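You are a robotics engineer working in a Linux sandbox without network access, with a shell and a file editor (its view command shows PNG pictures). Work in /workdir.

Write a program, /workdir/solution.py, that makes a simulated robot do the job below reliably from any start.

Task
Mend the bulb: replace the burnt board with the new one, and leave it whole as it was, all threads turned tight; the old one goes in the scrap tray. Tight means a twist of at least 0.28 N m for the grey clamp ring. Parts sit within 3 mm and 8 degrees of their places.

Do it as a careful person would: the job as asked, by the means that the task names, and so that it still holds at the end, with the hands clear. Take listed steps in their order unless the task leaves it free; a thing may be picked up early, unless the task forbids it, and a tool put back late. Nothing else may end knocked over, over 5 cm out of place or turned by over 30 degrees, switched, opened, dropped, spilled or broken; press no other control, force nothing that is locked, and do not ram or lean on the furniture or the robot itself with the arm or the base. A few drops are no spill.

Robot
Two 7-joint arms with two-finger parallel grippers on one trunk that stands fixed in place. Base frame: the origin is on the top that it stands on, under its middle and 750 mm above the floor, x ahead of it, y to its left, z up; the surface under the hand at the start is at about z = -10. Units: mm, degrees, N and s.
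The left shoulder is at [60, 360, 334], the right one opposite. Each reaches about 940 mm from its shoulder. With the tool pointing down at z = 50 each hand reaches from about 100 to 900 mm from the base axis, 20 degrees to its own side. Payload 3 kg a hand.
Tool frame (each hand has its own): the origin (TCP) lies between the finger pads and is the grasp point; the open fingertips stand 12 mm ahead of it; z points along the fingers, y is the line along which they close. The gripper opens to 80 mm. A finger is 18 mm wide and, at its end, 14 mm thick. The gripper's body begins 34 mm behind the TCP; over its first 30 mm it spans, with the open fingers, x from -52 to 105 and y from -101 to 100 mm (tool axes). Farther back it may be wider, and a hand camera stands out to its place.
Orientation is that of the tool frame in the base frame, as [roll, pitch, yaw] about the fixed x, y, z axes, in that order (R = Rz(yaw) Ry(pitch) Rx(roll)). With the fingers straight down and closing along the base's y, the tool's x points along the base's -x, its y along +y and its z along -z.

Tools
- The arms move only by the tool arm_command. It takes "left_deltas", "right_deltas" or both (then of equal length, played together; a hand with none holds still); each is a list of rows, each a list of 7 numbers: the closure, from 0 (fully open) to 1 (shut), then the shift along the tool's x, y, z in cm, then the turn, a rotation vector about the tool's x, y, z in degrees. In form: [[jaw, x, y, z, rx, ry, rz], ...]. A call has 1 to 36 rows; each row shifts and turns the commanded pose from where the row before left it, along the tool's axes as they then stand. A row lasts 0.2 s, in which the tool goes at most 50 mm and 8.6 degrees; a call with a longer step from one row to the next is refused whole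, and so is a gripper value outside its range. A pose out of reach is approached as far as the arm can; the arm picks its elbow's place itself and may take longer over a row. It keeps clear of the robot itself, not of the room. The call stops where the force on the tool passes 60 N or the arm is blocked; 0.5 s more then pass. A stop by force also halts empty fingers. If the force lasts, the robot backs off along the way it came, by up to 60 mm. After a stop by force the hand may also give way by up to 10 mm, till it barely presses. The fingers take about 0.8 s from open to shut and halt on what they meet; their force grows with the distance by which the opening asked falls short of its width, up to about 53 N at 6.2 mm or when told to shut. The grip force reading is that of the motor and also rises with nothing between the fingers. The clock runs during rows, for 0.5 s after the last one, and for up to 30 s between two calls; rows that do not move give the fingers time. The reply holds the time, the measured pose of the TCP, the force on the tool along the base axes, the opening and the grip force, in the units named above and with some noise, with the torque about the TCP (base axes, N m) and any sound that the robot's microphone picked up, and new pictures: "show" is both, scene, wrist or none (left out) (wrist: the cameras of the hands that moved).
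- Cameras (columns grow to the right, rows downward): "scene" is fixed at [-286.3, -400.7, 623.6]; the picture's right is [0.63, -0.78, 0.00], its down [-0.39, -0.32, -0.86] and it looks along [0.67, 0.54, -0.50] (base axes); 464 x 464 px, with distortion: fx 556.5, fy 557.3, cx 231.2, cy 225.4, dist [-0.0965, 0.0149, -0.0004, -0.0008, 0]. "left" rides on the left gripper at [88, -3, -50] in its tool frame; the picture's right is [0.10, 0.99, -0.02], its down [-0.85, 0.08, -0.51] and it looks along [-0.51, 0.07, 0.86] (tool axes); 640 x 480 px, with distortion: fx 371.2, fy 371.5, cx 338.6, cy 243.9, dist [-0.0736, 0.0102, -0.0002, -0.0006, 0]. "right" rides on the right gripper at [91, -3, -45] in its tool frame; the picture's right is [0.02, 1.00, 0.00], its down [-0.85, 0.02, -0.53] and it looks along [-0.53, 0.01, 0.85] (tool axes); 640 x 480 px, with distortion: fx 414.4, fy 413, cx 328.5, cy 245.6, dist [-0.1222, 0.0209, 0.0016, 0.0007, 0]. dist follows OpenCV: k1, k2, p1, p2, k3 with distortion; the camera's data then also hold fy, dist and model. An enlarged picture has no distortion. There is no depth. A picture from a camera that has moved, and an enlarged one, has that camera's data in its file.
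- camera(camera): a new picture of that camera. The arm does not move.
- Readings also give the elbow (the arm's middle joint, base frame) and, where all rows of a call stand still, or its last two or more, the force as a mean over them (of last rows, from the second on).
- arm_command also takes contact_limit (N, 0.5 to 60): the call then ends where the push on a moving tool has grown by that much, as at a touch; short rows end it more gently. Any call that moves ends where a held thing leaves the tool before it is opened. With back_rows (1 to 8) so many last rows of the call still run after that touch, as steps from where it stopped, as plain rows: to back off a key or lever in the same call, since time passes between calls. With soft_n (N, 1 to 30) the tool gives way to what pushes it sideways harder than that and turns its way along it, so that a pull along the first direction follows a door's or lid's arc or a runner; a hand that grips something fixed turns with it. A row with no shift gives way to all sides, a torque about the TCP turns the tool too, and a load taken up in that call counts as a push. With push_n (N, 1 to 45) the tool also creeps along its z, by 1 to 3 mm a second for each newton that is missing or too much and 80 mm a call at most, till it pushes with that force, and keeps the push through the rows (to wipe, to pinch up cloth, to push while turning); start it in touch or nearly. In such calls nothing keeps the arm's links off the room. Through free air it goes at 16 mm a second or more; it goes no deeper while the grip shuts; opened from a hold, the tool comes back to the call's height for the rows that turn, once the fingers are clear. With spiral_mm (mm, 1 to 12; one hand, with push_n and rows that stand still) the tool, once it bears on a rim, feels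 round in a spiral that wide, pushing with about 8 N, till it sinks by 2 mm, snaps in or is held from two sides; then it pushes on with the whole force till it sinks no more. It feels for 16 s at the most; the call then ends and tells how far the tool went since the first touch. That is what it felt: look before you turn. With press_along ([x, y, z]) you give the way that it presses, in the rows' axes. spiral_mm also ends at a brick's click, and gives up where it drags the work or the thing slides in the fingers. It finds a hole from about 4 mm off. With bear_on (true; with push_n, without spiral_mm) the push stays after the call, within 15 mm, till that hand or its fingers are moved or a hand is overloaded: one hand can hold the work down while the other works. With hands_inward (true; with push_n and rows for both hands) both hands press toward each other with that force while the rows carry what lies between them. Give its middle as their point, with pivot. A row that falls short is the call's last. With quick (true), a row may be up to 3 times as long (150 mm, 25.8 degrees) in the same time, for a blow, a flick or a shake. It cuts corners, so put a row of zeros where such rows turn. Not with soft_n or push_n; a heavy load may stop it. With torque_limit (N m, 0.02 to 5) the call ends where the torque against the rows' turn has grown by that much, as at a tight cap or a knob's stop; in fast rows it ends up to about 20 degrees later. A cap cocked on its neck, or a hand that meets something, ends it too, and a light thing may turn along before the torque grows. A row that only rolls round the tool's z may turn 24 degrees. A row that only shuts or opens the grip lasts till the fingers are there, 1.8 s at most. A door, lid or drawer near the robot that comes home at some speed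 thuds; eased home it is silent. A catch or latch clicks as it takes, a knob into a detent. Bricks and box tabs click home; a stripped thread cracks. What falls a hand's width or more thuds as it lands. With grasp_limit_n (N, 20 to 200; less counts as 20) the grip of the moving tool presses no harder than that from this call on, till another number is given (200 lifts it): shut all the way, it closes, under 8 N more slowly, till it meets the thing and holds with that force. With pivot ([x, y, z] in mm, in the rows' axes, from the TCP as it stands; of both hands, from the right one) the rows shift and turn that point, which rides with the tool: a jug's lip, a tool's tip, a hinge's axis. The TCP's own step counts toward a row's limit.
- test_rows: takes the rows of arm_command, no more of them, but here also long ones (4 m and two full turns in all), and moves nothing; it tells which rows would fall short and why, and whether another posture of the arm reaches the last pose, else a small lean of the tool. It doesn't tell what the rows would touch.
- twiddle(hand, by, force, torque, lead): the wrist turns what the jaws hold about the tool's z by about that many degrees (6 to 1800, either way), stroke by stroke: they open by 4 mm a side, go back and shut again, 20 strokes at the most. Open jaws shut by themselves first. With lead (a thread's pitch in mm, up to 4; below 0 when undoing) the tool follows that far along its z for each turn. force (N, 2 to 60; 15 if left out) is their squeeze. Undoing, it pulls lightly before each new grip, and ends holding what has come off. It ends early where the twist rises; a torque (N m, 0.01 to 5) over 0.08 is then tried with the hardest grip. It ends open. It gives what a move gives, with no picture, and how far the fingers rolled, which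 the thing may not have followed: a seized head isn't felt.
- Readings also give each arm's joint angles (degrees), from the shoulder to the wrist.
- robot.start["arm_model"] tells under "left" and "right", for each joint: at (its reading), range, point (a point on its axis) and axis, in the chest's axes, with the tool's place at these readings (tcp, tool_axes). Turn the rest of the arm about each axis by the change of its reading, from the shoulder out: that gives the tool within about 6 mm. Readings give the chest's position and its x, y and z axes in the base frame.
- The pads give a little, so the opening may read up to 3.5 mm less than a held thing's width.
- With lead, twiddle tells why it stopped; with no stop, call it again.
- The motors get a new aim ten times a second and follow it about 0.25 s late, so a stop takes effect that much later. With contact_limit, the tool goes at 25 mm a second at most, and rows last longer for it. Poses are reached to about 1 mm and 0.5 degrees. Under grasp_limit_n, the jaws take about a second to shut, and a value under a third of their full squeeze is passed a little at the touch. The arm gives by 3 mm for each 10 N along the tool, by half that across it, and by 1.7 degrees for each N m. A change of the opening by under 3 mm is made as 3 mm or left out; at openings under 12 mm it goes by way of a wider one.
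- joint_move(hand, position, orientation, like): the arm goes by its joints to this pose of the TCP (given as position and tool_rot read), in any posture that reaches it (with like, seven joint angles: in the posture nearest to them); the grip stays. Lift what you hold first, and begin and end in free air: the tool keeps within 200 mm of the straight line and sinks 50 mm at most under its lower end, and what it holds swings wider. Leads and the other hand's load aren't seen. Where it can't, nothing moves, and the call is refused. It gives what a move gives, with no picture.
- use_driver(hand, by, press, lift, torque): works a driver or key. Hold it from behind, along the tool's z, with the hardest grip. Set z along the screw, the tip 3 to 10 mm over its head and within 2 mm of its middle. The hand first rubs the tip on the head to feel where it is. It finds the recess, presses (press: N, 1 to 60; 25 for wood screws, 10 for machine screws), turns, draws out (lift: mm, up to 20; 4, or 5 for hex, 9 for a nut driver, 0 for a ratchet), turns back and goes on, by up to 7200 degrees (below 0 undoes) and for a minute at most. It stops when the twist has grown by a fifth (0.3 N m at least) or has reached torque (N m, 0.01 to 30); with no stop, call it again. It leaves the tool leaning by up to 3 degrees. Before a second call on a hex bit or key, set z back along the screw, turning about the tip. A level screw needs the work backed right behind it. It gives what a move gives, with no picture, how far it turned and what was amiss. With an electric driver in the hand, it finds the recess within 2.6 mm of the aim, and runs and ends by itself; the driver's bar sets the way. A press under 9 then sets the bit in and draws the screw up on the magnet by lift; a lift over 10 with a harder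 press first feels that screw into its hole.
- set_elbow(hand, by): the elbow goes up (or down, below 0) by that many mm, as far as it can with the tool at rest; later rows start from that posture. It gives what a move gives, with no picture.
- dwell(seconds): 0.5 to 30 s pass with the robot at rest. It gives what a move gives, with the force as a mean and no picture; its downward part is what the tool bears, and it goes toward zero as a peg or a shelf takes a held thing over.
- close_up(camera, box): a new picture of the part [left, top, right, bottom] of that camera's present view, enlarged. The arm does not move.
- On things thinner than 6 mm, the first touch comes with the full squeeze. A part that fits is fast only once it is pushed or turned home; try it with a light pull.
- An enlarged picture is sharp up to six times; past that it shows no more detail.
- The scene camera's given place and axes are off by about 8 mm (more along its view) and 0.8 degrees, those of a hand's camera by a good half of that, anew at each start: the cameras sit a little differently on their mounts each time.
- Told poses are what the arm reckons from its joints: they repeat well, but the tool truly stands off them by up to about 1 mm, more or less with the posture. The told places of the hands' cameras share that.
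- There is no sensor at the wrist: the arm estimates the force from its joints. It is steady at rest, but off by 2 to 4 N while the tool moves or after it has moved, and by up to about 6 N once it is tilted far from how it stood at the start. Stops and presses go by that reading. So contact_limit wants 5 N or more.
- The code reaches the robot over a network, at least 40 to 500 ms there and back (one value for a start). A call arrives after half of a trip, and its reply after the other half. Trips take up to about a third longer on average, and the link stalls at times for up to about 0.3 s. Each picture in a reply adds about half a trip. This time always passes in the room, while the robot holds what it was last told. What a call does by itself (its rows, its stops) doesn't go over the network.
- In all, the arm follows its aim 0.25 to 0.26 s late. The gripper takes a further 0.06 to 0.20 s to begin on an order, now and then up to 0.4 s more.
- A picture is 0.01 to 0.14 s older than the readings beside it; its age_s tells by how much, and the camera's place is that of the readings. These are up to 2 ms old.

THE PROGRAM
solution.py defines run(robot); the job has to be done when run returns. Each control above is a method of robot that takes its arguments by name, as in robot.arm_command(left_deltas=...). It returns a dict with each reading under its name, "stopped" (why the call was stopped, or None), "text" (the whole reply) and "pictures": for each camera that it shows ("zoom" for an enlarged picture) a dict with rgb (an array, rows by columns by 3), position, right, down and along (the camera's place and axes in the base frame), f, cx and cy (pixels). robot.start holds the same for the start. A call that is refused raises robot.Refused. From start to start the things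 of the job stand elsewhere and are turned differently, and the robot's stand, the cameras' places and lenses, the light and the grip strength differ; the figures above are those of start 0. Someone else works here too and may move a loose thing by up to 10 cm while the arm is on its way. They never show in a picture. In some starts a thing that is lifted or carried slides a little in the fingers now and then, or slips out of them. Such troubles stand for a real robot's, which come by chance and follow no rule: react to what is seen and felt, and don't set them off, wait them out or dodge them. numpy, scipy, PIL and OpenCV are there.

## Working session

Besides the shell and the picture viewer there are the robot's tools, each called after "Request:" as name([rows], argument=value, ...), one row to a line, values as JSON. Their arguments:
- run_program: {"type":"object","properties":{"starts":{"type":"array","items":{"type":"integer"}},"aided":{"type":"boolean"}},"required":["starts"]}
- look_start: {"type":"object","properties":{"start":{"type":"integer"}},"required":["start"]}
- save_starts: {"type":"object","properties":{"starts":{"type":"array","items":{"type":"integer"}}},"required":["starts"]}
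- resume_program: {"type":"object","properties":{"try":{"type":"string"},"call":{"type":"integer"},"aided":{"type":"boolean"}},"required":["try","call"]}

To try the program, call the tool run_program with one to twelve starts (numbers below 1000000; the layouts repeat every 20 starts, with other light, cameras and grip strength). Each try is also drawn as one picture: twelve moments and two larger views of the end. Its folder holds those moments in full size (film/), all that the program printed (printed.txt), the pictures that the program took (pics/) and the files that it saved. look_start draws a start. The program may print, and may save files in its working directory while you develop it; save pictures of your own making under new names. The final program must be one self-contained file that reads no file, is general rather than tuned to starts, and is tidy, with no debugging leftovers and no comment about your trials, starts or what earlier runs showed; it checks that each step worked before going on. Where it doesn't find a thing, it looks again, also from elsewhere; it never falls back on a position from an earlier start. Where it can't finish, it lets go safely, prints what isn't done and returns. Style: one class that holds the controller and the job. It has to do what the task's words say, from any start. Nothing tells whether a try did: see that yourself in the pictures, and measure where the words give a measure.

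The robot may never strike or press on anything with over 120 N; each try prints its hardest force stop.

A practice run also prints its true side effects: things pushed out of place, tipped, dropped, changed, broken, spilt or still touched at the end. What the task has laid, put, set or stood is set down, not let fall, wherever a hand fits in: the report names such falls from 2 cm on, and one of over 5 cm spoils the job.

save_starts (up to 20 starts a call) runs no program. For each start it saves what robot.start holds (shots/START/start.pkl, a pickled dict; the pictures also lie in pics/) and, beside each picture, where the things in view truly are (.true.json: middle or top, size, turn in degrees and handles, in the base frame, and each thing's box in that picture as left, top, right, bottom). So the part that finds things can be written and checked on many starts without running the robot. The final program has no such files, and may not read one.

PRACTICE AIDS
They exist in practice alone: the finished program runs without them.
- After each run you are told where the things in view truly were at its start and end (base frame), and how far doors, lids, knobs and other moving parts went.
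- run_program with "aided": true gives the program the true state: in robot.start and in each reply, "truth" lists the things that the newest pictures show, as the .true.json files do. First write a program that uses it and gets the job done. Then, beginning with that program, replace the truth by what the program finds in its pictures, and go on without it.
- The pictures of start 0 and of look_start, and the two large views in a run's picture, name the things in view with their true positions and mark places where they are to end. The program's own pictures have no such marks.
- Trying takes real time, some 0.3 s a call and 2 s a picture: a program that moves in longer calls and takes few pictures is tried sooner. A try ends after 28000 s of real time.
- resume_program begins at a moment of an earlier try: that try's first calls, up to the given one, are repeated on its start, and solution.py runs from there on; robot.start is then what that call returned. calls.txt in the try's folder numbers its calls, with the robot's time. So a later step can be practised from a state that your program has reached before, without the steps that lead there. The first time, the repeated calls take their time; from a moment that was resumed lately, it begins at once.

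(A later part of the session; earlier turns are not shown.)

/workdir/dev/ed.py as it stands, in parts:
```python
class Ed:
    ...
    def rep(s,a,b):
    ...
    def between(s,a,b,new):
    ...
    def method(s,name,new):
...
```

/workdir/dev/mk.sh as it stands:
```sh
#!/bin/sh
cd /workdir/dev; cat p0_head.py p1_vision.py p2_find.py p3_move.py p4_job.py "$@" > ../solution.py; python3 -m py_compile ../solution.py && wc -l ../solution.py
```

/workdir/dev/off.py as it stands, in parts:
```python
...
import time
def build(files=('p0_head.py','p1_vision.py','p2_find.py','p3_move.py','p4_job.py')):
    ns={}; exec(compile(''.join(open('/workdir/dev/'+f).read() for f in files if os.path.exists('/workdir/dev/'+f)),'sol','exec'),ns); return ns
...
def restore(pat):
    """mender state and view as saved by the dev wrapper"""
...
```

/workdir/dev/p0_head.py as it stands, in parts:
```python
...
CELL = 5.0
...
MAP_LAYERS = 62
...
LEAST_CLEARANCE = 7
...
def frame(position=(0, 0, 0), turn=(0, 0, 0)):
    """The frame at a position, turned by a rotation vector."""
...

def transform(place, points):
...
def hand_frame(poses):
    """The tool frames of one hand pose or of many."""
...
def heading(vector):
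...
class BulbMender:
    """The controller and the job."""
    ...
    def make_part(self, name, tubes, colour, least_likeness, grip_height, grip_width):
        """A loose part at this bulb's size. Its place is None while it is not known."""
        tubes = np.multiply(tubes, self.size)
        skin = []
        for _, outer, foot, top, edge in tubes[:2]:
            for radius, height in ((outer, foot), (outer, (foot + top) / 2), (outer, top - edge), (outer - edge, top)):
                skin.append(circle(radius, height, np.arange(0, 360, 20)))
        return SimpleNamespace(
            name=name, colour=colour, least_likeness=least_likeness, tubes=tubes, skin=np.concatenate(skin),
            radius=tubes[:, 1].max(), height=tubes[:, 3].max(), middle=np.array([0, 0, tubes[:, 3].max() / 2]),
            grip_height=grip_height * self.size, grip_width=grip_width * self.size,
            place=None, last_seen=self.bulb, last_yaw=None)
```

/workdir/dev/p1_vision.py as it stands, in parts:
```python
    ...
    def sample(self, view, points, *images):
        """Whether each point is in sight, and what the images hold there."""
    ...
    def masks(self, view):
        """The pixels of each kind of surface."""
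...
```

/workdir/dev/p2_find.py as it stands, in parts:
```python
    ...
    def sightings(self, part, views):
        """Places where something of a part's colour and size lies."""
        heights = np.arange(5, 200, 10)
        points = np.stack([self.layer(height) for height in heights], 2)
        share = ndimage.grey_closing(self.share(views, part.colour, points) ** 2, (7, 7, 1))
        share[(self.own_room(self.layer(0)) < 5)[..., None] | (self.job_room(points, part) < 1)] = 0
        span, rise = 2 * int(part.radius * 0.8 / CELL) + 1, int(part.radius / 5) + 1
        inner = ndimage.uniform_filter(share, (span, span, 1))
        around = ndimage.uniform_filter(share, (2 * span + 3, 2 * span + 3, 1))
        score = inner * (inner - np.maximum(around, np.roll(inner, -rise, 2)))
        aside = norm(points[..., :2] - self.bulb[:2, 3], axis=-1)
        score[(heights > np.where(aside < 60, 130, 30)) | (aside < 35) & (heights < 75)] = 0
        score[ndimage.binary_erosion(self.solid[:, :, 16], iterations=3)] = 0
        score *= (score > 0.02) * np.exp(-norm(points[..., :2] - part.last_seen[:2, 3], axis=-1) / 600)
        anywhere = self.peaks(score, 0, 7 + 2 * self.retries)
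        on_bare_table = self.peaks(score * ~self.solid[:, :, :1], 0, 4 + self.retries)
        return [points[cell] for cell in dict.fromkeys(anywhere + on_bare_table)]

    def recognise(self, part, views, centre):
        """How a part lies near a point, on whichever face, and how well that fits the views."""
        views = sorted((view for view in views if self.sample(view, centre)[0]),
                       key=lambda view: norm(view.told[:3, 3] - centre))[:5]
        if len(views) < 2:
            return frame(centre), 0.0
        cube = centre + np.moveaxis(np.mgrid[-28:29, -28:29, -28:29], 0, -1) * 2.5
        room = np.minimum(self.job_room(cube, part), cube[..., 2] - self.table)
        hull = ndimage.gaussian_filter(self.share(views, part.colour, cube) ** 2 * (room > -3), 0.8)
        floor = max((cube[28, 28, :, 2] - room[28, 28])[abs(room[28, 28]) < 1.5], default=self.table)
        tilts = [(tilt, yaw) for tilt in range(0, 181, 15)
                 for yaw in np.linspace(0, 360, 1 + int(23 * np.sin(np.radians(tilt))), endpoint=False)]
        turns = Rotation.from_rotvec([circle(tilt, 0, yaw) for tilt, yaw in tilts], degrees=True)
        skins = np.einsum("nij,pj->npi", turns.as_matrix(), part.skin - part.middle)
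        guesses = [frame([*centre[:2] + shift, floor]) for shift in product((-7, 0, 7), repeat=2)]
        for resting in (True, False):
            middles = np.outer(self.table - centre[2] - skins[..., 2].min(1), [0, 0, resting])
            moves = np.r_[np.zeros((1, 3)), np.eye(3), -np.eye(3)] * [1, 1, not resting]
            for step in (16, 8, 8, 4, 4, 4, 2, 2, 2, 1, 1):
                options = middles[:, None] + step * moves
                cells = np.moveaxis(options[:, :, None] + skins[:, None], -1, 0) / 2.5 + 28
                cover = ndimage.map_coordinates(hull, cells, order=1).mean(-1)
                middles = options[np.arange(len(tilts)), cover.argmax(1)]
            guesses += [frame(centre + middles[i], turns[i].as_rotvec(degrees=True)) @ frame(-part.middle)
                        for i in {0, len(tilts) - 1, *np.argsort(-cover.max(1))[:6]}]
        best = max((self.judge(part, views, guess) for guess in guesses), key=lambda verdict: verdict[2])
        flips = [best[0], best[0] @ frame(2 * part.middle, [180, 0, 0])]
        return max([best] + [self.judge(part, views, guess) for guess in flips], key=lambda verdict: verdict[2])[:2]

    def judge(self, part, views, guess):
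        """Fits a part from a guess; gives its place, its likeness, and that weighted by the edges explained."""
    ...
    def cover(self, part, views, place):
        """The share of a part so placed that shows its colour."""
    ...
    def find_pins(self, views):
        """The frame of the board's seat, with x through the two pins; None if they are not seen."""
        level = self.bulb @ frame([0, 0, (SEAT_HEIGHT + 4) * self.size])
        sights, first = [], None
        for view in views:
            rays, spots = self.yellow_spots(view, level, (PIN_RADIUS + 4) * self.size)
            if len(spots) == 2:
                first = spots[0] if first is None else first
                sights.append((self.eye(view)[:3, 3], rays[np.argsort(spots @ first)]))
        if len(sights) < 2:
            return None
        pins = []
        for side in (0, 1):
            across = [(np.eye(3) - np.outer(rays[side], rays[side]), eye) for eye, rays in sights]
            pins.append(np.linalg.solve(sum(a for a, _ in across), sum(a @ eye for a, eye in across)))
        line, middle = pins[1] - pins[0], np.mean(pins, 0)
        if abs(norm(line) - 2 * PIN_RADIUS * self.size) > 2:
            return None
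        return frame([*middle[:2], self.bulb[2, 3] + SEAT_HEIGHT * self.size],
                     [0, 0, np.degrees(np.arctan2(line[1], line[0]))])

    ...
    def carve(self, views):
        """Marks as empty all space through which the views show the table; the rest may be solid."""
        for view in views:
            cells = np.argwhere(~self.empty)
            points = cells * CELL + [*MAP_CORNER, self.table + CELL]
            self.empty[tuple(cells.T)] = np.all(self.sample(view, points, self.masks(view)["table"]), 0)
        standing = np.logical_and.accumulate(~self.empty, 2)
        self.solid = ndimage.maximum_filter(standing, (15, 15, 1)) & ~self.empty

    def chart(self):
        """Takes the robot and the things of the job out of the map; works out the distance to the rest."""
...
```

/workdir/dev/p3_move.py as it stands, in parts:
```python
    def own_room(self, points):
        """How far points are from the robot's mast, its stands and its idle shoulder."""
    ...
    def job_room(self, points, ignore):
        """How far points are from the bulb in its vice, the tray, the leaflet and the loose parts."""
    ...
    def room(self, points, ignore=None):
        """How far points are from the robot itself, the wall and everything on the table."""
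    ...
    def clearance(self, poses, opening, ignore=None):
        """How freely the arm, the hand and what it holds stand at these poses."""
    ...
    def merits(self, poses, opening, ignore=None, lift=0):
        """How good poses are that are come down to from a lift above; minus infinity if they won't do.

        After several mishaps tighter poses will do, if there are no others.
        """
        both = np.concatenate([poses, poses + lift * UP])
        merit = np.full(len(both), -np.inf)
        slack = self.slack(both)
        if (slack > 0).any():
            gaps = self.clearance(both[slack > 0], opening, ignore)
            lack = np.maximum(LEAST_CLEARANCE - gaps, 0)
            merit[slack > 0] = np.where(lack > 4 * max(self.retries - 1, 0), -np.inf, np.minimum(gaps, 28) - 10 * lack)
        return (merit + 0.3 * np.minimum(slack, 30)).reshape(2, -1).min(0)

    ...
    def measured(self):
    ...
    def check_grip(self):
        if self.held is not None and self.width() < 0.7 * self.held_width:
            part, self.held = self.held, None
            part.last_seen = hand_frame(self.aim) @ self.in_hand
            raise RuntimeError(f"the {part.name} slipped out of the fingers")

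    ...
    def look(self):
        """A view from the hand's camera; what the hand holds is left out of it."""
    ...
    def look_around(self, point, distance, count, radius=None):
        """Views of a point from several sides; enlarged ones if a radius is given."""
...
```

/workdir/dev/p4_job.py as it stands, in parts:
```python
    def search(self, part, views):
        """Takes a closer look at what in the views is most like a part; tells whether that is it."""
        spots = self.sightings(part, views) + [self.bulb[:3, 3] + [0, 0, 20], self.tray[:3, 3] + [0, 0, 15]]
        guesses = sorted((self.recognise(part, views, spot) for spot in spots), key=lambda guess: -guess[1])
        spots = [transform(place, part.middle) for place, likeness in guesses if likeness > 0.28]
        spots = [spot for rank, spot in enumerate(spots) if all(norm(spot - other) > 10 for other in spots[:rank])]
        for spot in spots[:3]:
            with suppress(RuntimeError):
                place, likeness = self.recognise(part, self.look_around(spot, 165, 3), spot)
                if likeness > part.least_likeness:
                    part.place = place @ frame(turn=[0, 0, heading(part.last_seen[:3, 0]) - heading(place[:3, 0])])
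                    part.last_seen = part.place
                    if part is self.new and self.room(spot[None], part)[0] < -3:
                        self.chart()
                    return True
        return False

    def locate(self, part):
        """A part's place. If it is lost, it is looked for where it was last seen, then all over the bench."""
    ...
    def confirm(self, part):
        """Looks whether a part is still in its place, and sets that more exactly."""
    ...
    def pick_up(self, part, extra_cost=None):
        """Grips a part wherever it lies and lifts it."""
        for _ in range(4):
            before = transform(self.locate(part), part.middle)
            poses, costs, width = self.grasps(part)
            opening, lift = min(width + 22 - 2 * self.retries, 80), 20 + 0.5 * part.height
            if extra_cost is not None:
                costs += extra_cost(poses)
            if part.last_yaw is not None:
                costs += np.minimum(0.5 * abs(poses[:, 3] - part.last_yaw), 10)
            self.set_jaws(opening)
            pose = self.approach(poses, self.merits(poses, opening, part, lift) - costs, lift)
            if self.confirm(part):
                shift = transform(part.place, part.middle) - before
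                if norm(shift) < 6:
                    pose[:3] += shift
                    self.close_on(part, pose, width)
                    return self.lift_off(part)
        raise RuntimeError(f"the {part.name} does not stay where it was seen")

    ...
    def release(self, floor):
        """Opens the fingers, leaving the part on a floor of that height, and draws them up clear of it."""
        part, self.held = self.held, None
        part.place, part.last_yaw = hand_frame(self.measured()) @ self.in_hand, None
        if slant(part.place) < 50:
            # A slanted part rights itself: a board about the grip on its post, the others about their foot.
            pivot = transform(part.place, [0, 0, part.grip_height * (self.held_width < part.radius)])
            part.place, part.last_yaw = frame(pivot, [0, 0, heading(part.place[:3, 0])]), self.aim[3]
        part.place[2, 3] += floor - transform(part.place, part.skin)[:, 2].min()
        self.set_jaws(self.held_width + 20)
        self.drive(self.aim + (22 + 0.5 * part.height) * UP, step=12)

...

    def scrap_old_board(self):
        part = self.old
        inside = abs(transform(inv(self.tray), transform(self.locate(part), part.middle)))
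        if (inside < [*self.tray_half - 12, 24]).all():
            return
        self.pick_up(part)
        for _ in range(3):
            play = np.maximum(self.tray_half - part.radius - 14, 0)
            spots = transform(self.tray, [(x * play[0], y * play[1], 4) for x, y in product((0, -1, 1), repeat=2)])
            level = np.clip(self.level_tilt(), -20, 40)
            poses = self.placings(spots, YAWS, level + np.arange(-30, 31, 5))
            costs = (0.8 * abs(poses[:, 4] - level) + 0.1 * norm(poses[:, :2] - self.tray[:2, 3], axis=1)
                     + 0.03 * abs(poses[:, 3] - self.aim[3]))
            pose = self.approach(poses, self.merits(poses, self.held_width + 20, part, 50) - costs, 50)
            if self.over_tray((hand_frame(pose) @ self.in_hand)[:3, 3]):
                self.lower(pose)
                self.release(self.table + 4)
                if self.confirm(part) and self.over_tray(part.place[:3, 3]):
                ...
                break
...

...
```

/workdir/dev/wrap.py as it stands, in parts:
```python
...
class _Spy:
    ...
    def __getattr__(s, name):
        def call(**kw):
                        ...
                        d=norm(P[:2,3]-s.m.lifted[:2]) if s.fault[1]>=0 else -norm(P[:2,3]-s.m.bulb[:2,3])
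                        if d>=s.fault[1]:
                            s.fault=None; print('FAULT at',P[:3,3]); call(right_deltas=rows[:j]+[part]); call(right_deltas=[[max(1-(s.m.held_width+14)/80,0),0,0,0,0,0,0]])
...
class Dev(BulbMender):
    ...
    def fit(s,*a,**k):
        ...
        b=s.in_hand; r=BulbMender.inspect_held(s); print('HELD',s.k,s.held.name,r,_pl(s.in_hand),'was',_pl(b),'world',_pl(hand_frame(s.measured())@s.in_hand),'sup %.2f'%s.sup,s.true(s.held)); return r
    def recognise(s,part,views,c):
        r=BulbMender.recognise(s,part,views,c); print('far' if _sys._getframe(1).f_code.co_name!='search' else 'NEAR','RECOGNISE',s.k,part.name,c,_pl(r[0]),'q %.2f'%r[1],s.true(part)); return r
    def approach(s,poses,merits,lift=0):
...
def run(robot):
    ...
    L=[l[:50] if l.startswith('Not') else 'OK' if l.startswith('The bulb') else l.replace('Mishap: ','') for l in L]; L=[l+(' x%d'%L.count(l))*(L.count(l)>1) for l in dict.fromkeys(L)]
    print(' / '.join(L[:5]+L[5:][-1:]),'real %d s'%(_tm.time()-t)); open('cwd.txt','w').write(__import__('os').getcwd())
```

View /workdir/pics/m.png

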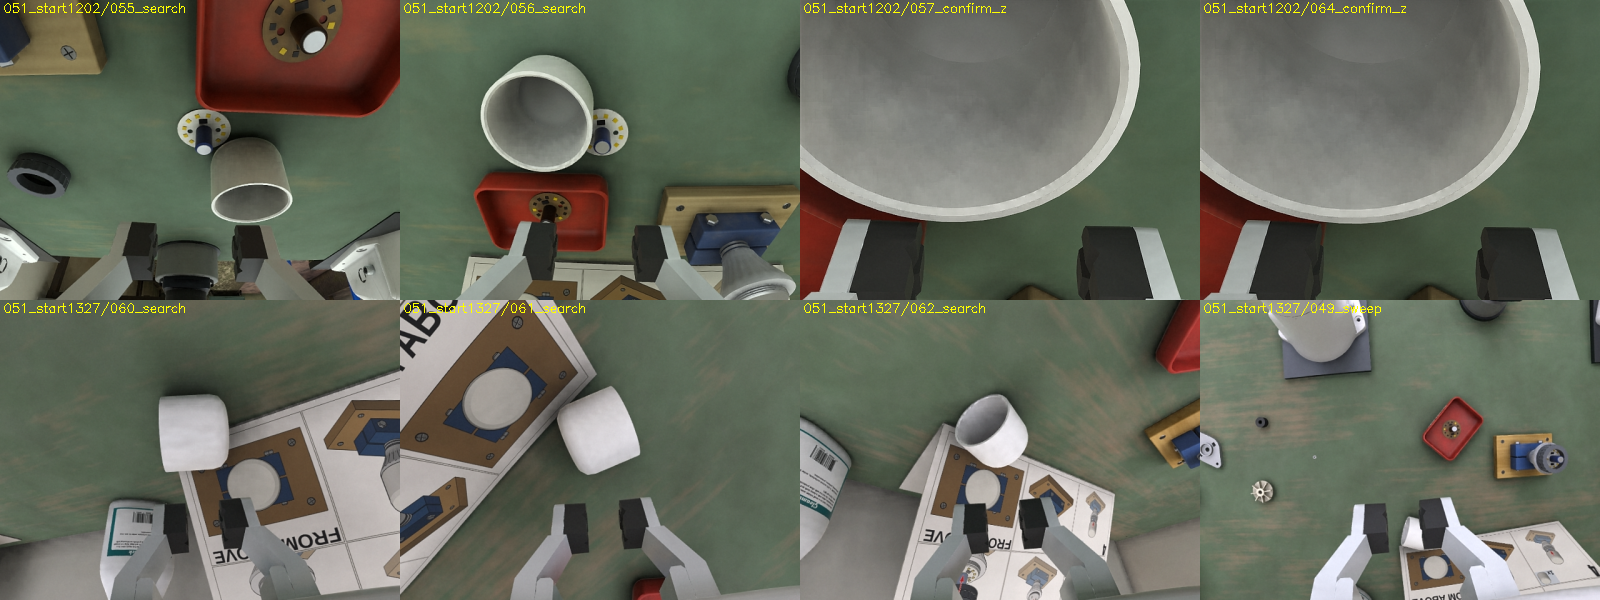

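```bash
cd /workdir/dev && python3 - <<'EOF'
from ed import Ed
with Ed('p2_find.py') as e:
    e.between('''        for view in views:
            cells = np.argwhere(~self.empty)''','''        standing = ''','''        for view, level in product(views, range(MAP_LAYERS)):
            unknown = ~self.empty[..., level]
            points = self.layer((level + 1) * CELL)[unknown]
            self.empty[unknown, level] = np.all(self.sample(view, points, self.masks(view)["table"]), 0)
''')
    e.between('''        points = np.stack([self.layer(height) for height in heights], 2)''','''        span, rise =''','''        points = np.stack([self.layer(height) for height in heights], 2)
        share, gaps = np.stack([(self.share(views, part.colour, layer), self.job_room(layer, part))
                                for layer in np.moveaxis(points, 2, 0)], -1)
        share = ndimage.grey_closing(share ** 2, (7, 7, 1))
        share[(self.own_room(self.layer(0)) < 5)[..., None] | (gaps < 1)] = 0
''')
    e.rep('def recognise(self, part, views, centre):','def recognise(self, part, views, centre, *hints):')
    e.rep('guesses = [frame([*centre[:2] + shift, floor]) for shift in product((-7, 0, 7), repeat=2)]','guesses = [*hints] + [frame([*centre[:2] + shift, floor]) for shift in product((-7, 0, 7), repeat=2)]')
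with Ed('p3_move.py') as e:
    e.between('''        if (slack > 0).any():''','''        return (merit + 0.3''','''        reachable = np.flatnonzero(slack > 0)
        for first in range(0, len(reachable), 500):
            batch = reachable[first:first + 500]
            gaps = self.clearance(both[batch], opening, ignore)
            lack = np.maximum(LEAST_CLEARANCE - gaps, 0)
            merit[batch] = np.where(lack > 4 * max(self.retries - 1, 0), -np.inf, np.minimum(gaps, 28) - 10 * lack)
''')
with Ed('p4_job.py') as e:
    e.method('search','''    def search(self, part, views):
        """Takes a closer look at what in the views is most like a part; tells whether that is it."""
        spots = self.sightings(part, views) + [self.bulb[:3, 3] + [0, 0, 20], self.tray[:3, 3] + [0, 0, 15]]
        tried = []
        for guess, promise in sorted((self.recognise(part, views, spot) for spot in spots), key=lambda fit: -fit[1]):
            spot = transform(guess, part.middle)
            if promise < 0.28 or len(tried) == 3 or any(norm(spot - other) < 10 for other in tried):
                continue
            tried.append(spot)
            with suppress(RuntimeError):
                place, likeness = self.recognise(part, self.look_around(spot, 165, 3), spot, guess)
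                if likeness > part.least_likeness:
                    spin = heading(part.last_seen[:3, 0]) - heading(place[:3, 0])
                    part.place = part.last_seen = place @ frame(turn=[0, 0, spin])
                    if part is self.new and self.room(spot[None], part)[0] < -3:
                        self.chart()
                    return True
        return False''')
    e.rep('''        """Grips a part wherever it lies and lifts it."""
        for _ in range(4):
            before = transform(self.locate(part), part.middle)
''','''        """Grips a part wherever it lies and lifts it."""
        before = np.inf
        for _ in range(4):
            # A part that is found again in the same place had not moved, but was hidden from the last look.
            hidden = norm(transform(self.locate(part), part.middle) - before) < 3
            before = transform(part.place, part.middle)
''')
    e.rep('''            if self.confirm(part):
                shift =''','''            if hidden or self.confirm(part):
                shift =''')
with Ed('wrap.py') as e:
    e.rep('def recognise(s,part,views,c):','def recognise(s,part,views,c,*h):'); e.rep("r=BulbMender.recognise(s,part,views,c); print('far' if _sys._getframe(1).f_code.co_name!='search' else 'NEAR'","r=BulbMender.recognise(s,part,views,c,*h); print('NEAR' if h else 'far'")
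    e.rep("'real %d s'%(_tm.time()-t))","'real %d s'%(_tm.time()-t),__import__('resource').getrusage(0).ru_maxrss//1024,'MB')")
EOF
python3 t26.py; cat > t27.py <<'EOF'
from off import *
run='051_start1327'
far=[restore(f'{run}/{i:03d}_*')[0][1] for i in range(49,60)]
R=[restore(f'{run}/{i:03d}_*')[0] for i in range(60,63)]; m=R[-1][0]; vs=[v for _,v in R]; m.parts=[m.dome,m.ring,m.old,m.new]
g,q=m.recognise(m.dome,far,np.array([525,-200,7.7])); print(q); c=transform(g,m.dome.middle)
p,q=m.recognise(m.dome,vs,c,g); print(q,p[:3,2]); p,q,_=m.judge(m.dome,vs,g); skin=transform(p,m.dome.skin); print(q,m.cover(m.dome,vs,p),skin[:,2].min()-m.table,m.job_room(skin,m.dome).min())
EOF
python3 t27.py
```

```text
base 90
views 187
colours: peak +8 kept +0 rss 191 0.1s
calibrate: peak +24 kept +7 rss 261 3.9s
bulb: peak +47 kept +29 rss 261 4.5s
carve: peak +6 kept +2 rss 261 1.4s
chart: peak +103 kept +8 rss 352 0.2s
sightings: peak +93 kept +23 rss 352 1.0s
recognise: peak +42 kept +0 rss 352 7.2s
merits: peak +10 kept +0 rss 352 1.0s
0.7905138339920948
0.8136645962732919 [0.36 0.93 0.01]
0.8136645962732919 1.0 -0.6025510756863461 6.9281672808606345
```

```bash
cd /workdir/runs && awk '/FAULT/{f=1} /STEP measure_pins/{exit} f' 051_start1246/log.txt | grep -v '^far' | cut -c1-210 | (head -4; echo ...; tail -22)
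```

```text
FAULT at [366.2 131.1 154.2]
   #134 t231.2 n1 [366.1, 130.5, 154.7] [179.9, 0.0, -179.9] F [0.2, -0.5, 0.5] Mz -0.06 w 11.9 54.1 q [49, 19, 8, 121, -4, 39, 60]
   #135 t232.3 n1 [366.0, 131.0, 154.9] [179.9, 0.0, -179.9] F [0.3, -0.5, 0.2] Mz -0.08 w 25.7 0.1 q [49, 19, 8, 121, -4, 39, 60]
   #136 t233.5 n1 [366.0, 131.0, 154.9] [179.9, 0.0, -179.9] F [0.4, -0.5, 0.1] Mz -0.08 w 0.0 41.6 q [49, 19, 8, 121, -4, 39, 60]
...
4, 5, 69, 56]
   #183 t312.3 n4 [309.9, 219.9, 350.2] [179.8, -32.0, -169.8] F [-1.3, -0.7, -0.2] Mz -0.04 w 16.1 0.0 q [20, 40, 56, 76, -4, 93, 64]
   #186 t315.4 n12 [400.9, 249.6, 340.0] [179.8, -10.1, -109.8] F [-1.0, 0.8, 1.1] Mz 0.02 w 16.1 0.2 q [31, 48, 55, 60, -36, 97, 6]
   #189 t318.3 n11 [410.3, 219.7, 340.6] [-179.9, -5.1, -40.0] F [-0.5, 0.5, 1.0] Mz -0.08 w 16.1 0.2 q [12, 43, 69, 82, -44, 84, -57]
   #192 t321.0 n10 [389.9, 189.5, 340.9] [-179.8, -0.1, 25.0] F [-1.0, 0.1, 0.4] Mz 0.02 w 16.1 0.1 q [-1, 49, 84, 93, -49, 83, -117]
   #195 t322.9 n6 [410.5, 19.6, 340.3] [-179.7, -5.0, 0.0] F [-1.3, 0.7, 0.7] Mz -0.11 w 16.1 0.1 q [-42, 45, 106, 123, -49, 76, -97]
   #198 t325.1 n7 [410.4, -170.8, 340.2] [-180.0, 0.0, -39.9] F [-1.4, 0.3, 1.2] Mz -0.01 w 16.1 0.1 q [-79, 57, 122, 140, -46, 82, -72]
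   #201 t327.6 n9 [330.3, -140.7, 340.0] [-179.8, 0.2, -100.1] F [-0.4, -0.4, 1.8] Mz 0.02 w 16.1 0.0 q [-90, 51, 137, 150, -33, 74, -11]
   #203 set_elbow 58.40796202657805 [114.1, -569.0, 578.9] -> [27.1, -504.1, 625.1] [330.2, -140.5, 339.9] 16.1 0.0 q [-115, 39, 157, 151, -15, 66, -27] 31.5 None
   #205 t360.5 n4 [332.9, -79.3, 340.2] [-179.7, 0.2, -120.1] F [-1.0, -1.8, 0.6] Mz 0.04 w 16.1 0.0 q [-103, 31, 152, 145, -16, 64, 0]
   #206 set_elbow 11.212191709087278 [72.1, -471.0, 641.1] -> [42.9, -447.0, 647.9] [333.0, -79.5, 340.1] 16.1 0.0 q [-116, 29, 163, 145, -9, 62, -6] 1.1000000000000227 None
   #207 t369.2 n35 [333.8, -79.6, 165.1] [-179.8, 0.2, -120.0] F [-1.2, -0.9, 2.2] Mz 0.04 w 16.1 0.2 q [-87, 12, 130, 157, -18, 32, -1] contact14
   #208 t372.6 n14 [333.6, -80.3, 100.0] [-179.8, 0.2, -120.0] F [-1.5, -0.1, 1.9] Mz -0.01 w 16.1 0.1 q [-79, -6, 128, 157, 14, 18, -24] contact14
APPROACH look_around [333.2 -79.2 102.   60.    0.    0. ] 172/400 clear 74 slack 39
   #211 t376.5 n16 [331.2, -55.8, 101.1] [179.9, -0.1, -20.0] F [-0.5, -1.2, 0.9] Mz 0.03 w 16.1 0.0 q [-91, -6, 142, 154, 11, 20, -120]
APPROACH look_around [330.8 -56.4 102.  160.    0.    0. ] 172/400 clear 82 slack 41
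   #214 t382.4 n26 [314.1, -81.1, 101.6] [179.9, 0.1, 160.1] F [-0.8, -0.6, 1.2] Mz -0.07 w 16.1 0.1 q [-57, -5, 109, 159, 16, 18, 56]
APPROACH look_around [314.1 -81.2 102.  -20.    0.    0. ] 172/400 clear 67 slack 22
NEAR RECOGNISE 46 burnt board [322.4 -68.8  11. ] [322.  -69.1  -0.2] ax[-0.1 -0.1 57.3] yaw-0.0 q 0.78 TRUE [323.0, -69.0] [0.0, 22.0] tilt0 yaw-30.0
```

```bash
cd /workdir/dev && python3 - <<'EOF'
from ed import Ed
with Ed('p0_head.py') as e:
    e.rep('last_yaw=None)','last_yaw=None, fell=False)')
with Ed('p3_move.py') as e:
    e.rep('part.last_seen = hand_frame(self.aim) @ self.in_hand','part.last_seen, part.fell = hand_frame(self.aim) @ self.in_hand, True')
with Ed('p4_job.py') as e:
    e.rep('part.place, part.last_yaw = hand_frame(self.measured()) @ self.in_hand, None','part.place, part.last_yaw, part.fell = hand_frame(self.measured()) @ self.in_hand, None, False')
    e.rep('''    def scrap_old_board(self):
''','''    def scrap_old_board(self):
        """Sets the burnt board down in the tray; if it fell in, it is taken up and set down properly."""
''')
    e.rep('if (inside < [*self.tray_half - 12, 24]).all():','if (inside < [*self.tray_half - 12, 24]).all() and (not part.fell or self.retries > 3):')
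with Ed('wrap.py') as e:
    e.rep("""                        if d>=s.fault[1]:""","""                        if s.fault[1]==70: d=80-norm(P[:2,3]-s.m.tray[:2,3])
                        if d>=s.fault[1]:""")
EOF
./mk.sh wrap.py
```

```text
1627 ../solution.py
```

Request:
run_program(starts=[1202,1310,1327,1345,1348,1351,100,101,103,104,106,107], aided=true)

```text
start 1202: the program ran to its end; ended at 780 s after 430 calls; force stops 0; side effects: none; picture: runs/052_start1202/film.png
truly, at the start (base frame, mm): new board middle [279.0, -21.0, 9.0], turned 95.0 degrees; white bulb dome middle [373.0, 116.0, 104.0], turned -88.0 degrees; scrap tray top [359.0, -54.0, 3.0], turned 91.0 degrees; leaflet middle [545.0, 39.0, 124.0], turned -92.0 degrees; scrap tray middle [359.0, -54.0, 11.0], turned 91.0 degrees; spray bottle middle [685.0, -376.0, 134.0], turned -139.0 degrees
truly, at the end (base frame, mm): new board middle [374.0, 116.0, 96.0], turned 92.0 degrees; white bulb dome middle [373.0, 116.0, 104.0], turned -11.0 degrees; burnt board middle [360.0, -53.0, 13.0], turned -118.0 degrees; scrap tray top [359.0, -54.0, 3.0], turned 91.0 degrees; leaflet middle [545.0, 39.0, 124.0], turned -92.0 degrees; scrap tray middle [359.0, -54.0, 11.0], turned 91.0 degrees
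the dome slipped out of the fingers / OK real 926 s 400 MB

start 1310: the program ran to its end; ended at 777 s after 431 calls; force stops 0; side effects: none; picture: runs/052_start1310/film.png
truly, at the start (base frame, mm): new board middle [307.0, 162.0, 11.0], turned -83.0 degrees; white bulb dome middle [342.0, 273.0, 112.0], turned -84.0 degrees; scrap tray top [370.0, -30.0, 3.0], turned -70.0 degrees; leaflet middle [519.0, 391.0, 123.0], turned -74.0 degrees; copper armature middle [577.0, 7.0, 52.0], turned 172.0 degrees; scrap tray middle [370.0, -30.0, 12.0], turned -70.0 degrees; frosted plastic cup middle [513.0, -218.0, 62.0], turned -19.0 degrees
truly, at the end (base frame, mm): white bulb dome middle [342.0, 273.0, 112.0], turned -85.0 degrees; burnt board middle [370.0, -29.0, 15.0], turned -90.0 degrees; scrap tray top [370.0, -31.0, 3.0], turned -71.0 degrees; scrap tray middle [370.0, -31.0, 12.0], turned -71.0 degrees; copper armature middle [577.0, 7.0, 52.0], turned 172.0 degrees; frosted plastic cup middle [513.0, -218.0, 62.0], turned -19.0 degrees
the clamp ring slipped out of the fingers / OK real 986 s 402 MB

start 1327: the program ran to its end; ended at 617 s after 362 calls; force stops 0; side effects: none; picture: runs/052_start1327/film.png
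truly, at the start (base frame, mm): new board middle [194.0, 64.0, 3.0], turned -90.0 degrees; white bulb dome middle [364.0, 65.0, 104.0], turned -91.0 degrees; scrap tray top [294.0, -99.0, -4.0], turned -43.0 degrees; leaflet middle [627.0, -32.0, 115.0], turned -88.0 degrees
truly, at the end (base frame, mm): white bulb dome middle [364.0, 65.0, 104.0], turned -104.0 degrees; burnt board middle [294.0, -97.0, 8.0], turned -81.0 degrees; scrap tray top [295.0, -98.0, -4.0], turned -43.0 degrees; scrap tray middle [295.0, -98.0, 5.0], turned -43.0 degrees; leaflet middle [627.0, -32.0, 115.0], turned -88.0 degrees
the dome slipped out of the fingers / OK real 818 s 401 MB

start 1345: the program ran to its end; ended at 643 s after 335 calls; force stops 0; side effects: led board old was dropped, not set down; picture: runs/052_start1345/film.png
truly, at the start (base frame, mm): new board middle [271.0, -130.0, 7.0], turned -104.0 degrees; white bulb dome middle [314.0, 74.0, 99.0], turned -86.0 degrees; scrap tray top [387.0, -35.0, 1.0], turned 45.0 degrees; leaflet middle [581.0, 108.0, 125.0], turned -86.0 degrees; scrap tray middle [387.0, -35.0, 9.0], turned 45.0 degrees
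truly, at the end (base frame, mm): white bulb dome middle [314.0, 74.0, 99.0], turned -86.0 degrees; burnt board middle [389.0, -36.0, 11.0], turned -116.0 degrees; scrap tray top [387.0, -35.0, 1.0], turned 45.0 degrees; scrap tray middle [387.0, -35.0, 9.0], turned 45.0 degrees; leaflet middle [581.0, 108.0, 125.0], turned -86.0 degrees
the burnt board slipped out of the fingers / OK real 795 s 400 MB

start 1348: the program ran to its end; ended at 674 s after 350 calls; force stops 0; side effects: led board old was dropped, not set down; picture: runs/052_start1348/film.png
truly, at the start (base frame, mm): white bulb dome middle [327.0, 232.0, 108.0], turned -87.0 degrees; scrap tray top [407.0, 61.0, 0.0], turned -86.0 degrees; spray bottle middle [505.0, 590.0, 131.0], turned -71.0 degrees; leaflet middle [577.0, 221.0, 135.0], turned -88.0 degrees; scrap tray middle [407.0, 61.0, 8.0], turned -86.0 degrees
truly, at the end (base frame, mm): white bulb dome middle [327.0, 232.0, 108.0], turned -88.0 degrees; burnt board middle [405.0, 62.0, 11.0], turned -89.0 degrees; scrap tray top [407.0, 61.0, 0.0], turned -86.0 degrees; scrap tray middle [407.0, 61.0, 8.0], turned -86.0 degrees; leaflet middle [577.0, 221.0, 135.0], turned -88.0 degrees
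the burnt board slipped out of the fingers / OK real 851 s 400 MB

start 1351: the program ran to its end; ended at 651 s after 335 calls; force stops 0; side effects: none; picture: runs/052_start1351/film.png
truly, at the start (base frame, mm): new board middle [358.0, -70.0, 3.0], turned 74.0 degrees; white bulb dome middle [292.0, 78.0, 96.0], turned -87.0 degrees; scrap tray top [182.0, -15.0, -3.0], turned -130.0 degrees; leaflet middle [568.0, -22.0, 124.0], turned -85.0 degrees; frosted plastic cup middle [549.0, -348.0, 56.0], turned 170.0 degrees; spray bottle middle [351.0, -362.0, 128.0], turned -100.0 degrees
truly, at the end (base frame, mm): white bulb dome middle [292.0, 78.0, 96.0], turned -89.0 degrees; burnt board middle [183.0, -15.0, 7.0], turned -16.0 degrees; scrap tray top [182.0, -15.0, -3.0], turned -130.0 degrees; leaflet middle [568.0, -22.0, 124.0], turned -85.0 degrees; scrap tray middle [182.0, -15.0, 5.0], turned -130.0 degrees
the burnt board slipped out of the fingers / OK real 842 s 401 MB

start 100: the program ran to its end; ended at 505 s after 314 calls; force stops 0; side effects: none; picture: runs/052_start100/film.png
truly, at the start (base frame, mm): new board middle [219.0, -33.0, 1.0], turned -15.0 degrees; white bulb dome middle [348.0, 76.0, 99.0], turned -89.0 degrees; scrap tray top [368.0, -128.0, -6.0], turned -81.0 degrees; leaflet middle [561.0, 184.0, 123.0], turned -98.0 degrees; scrap tray middle [368.0, -128.0, 3.0], turned -81.0 degrees; copper armature middle [441.0, 562.0, 49.0], turned -155.0 degrees
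truly, at the end (base frame, mm): white bulb dome middle [348.0, 76.0, 99.0], turned -89.0 degrees; burnt board middle [369.0, -128.0, 5.0], turned -83.0 degrees; scrap tray top [368.0, -128.0, -6.0], turned -81.0 degrees; leaflet middle [561.0, 184.0, 123.0], turned -98.0 degrees; scrap tray middle [368.0, -128.0, 3.0], turned -81.0 degrees
OK real 759 s 402 MB

start 101: the program ran to its end; ended at 540 s after 317 calls; force stops 0; side effects: none; picture: runs/052_start101/film.png
truly, at the start (base frame, mm): new board middle [156.0, 207.0, 7.0], turned 146.0 degrees; white bulb dome middle [281.0, 245.0, 101.0], turned -86.0 degrees; scrap tray top [285.0, -19.0, 1.0], turned 67.0 degrees; leaflet middle [465.0, 175.0, 131.0], turned -89.0 degrees; frosted plastic cup middle [429.0, 591.0, 59.0], turned -133.0 degrees; copper armature middle [570.0, -179.0, 53.0], turned 89.0 degrees; scrap tray middle [285.0, -19.0, 9.0], turned 67.0 degrees
truly, at the end (base frame, mm): white bulb dome middle [281.0, 245.0, 101.0], turned -86.0 degrees; burnt board middle [285.0, -18.0, 11.0], turned -112.0 degrees; scrap tray top [285.0, -19.0, 1.0], turned 67.0 degrees; leaflet middle [465.0, 175.0, 131.0], turned -89.0 degrees; scrap tray middle [285.0, -19.0, 9.0], turned 67.0 degrees; copper armature middle [570.0, -179.0, 53.0], turned 89.0 degrees
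OK real 793 s 402 MB

start 103: the program ran to its end; ended at 538 s after 326 calls; force stops 0; side effects: none; picture: runs/052_start103/film.png
truly, at the start (base frame, mm): new board middle [363.0, -131.0, 8.0], turned 66.0 degrees; white bulb dome middle [342.0, 142.0, 97.0], turned -96.0 degrees; scrap tray top [355.0, -24.0, 2.0], turned -93.0 degrees; leaflet middle [615.0, 197.0, 131.0], turned -99.0 degrees; spray bottle middle [520.0, 572.0, 133.0], turned -67.0 degrees; scrap tray middle [355.0, -24.0, 10.0], turned -93.0 degrees
truly, at the end (base frame, mm): white bulb dome middle [342.0, 142.0, 97.0], turned -95.0 degrees; burnt board middle [355.0, -22.0, 12.0], turned -66.0 degrees; scrap tray top [355.0, -24.0, 2.0], turned -93.0 degrees; scrap tray middle [355.0, -24.0, 10.0], turned -93.0 degrees; leaflet middle [615.0, 197.0, 131.0], turned -99.0 degrees
OK real 757 s 401 MB

start 104: the program ran to its end; ended at 1855 s after 972 calls; force stops 0; side effects: none; picture: runs/052_start104/film.png
truly, at the start (base frame, mm): new board middle [135.0, 184.0, 10.0], turned 162.0 degrees; white bulb dome middle [214.0, 138.0, 106.0], turned -93.0 degrees; scrap tray top [158.0, -46.0, 3.0], turned -131.0 degrees; leaflet middle [432.0, 144.0, 135.0], turned -80.0 degrees; frosted plastic cup middle [358.0, 568.0, 62.0], turned 117.0 degrees
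truly, at the end (base frame, mm): new board middle [135.0, 184.0, 10.0], turned 162.0 degrees; white bulb dome middle [214.0, 138.0, 106.0], turned -93.0 degrees; scrap tray top [158.0, -46.0, 3.0], turned -131.0 degrees; end shield middle [66.0, -572.0, 6.0], turned -75.0 degrees; black pulley middle [119.0, -502.0, 6.0], turned -97.0 degrees; steel motor can middle [196.0, -648.0, 31.0], turned -141.0 degrees; cooling fan middle [228.0, -538.0, 10.0], turned -100.0 degrees; motor foot middle [145.0, -840.0, 50.0], turned -93.0 degrees; leaflet middle [423.0, -857.0, 135.0], turned -93.0 degrees
the new board is not to be seen x6 / Not done: find the new board; take the dome off; f real 2054 s 394 MB

start 106: the program ran to its end; ended at 534 s after 311 calls; force stops 0; side effects: none; picture: runs/052_start106/film.png
truly, at the start (base frame, mm): new board middle [263.0, 64.0, 7.0], turned -37.0 degrees; white bulb dome middle [374.0, 157.0, 108.0], turned -96.0 degrees; scrap tray top [313.0, -57.0, 0.0], turned -99.0 degrees; spray bottle middle [491.0, 534.0, 130.0], turned 102.0 degrees; leaflet middle [632.0, 117.0, 139.0], turned -95.0 degrees; frosted plastic cup middle [504.0, -303.0, 58.0], turned 137.0 degrees; scrap tray middle [313.0, -57.0, 8.0], turned -99.0 degrees
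truly, at the end (base frame, mm): white bulb dome middle [374.0, 157.0, 108.0], turned -96.0 degrees; burnt board middle [312.0, -57.0, 11.0], turned -96.0 degrees; scrap tray top [313.0, -56.0, 0.0], turned -99.0 degrees; scrap tray middle [313.0, -56.0, 8.0], turned -99.0 degrees; leaflet middle [632.0, 117.0, 139.0], turned -95.0 degrees
OK real 748 s 402 MB

start 107: the program ran to its end; ended at 478 s after 289 calls; force stops 0; side effects: none; picture: runs/052_start107/film.png
truly, at the start (base frame, mm): new board middle [194.0, 64.0, 3.0], turned -90.0 degrees; white bulb dome middle [364.0, 65.0, 104.0], turned -91.0 degrees; scrap tray top [294.0, -99.0, -4.0], turned -43.0 degrees; leaflet middle [627.0, -32.0, 115.0], turned -88.0 degrees; frosted plastic cup middle [451.0, -371.0, 55.0], turned 63.0 degrees; scrap tray middle [294.0, -99.0, 5.0], turned -43.0 degrees
truly, at the end (base frame, mm): white bulb dome middle [364.0, 65.0, 104.0], turned -91.0 degrees; burnt board middle [294.0, -99.0, 8.0], turned -85.0 degrees; scrap tray top [294.0, -99.0, -4.0], turned -43.0 degrees; scrap tray middle [294.0, -99.0, 5.0], turned -43.0 degrees; leaflet middle [627.0, -32.0, 115.0], turned -88.0 degrees
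OK real 694 s 399 MB
```

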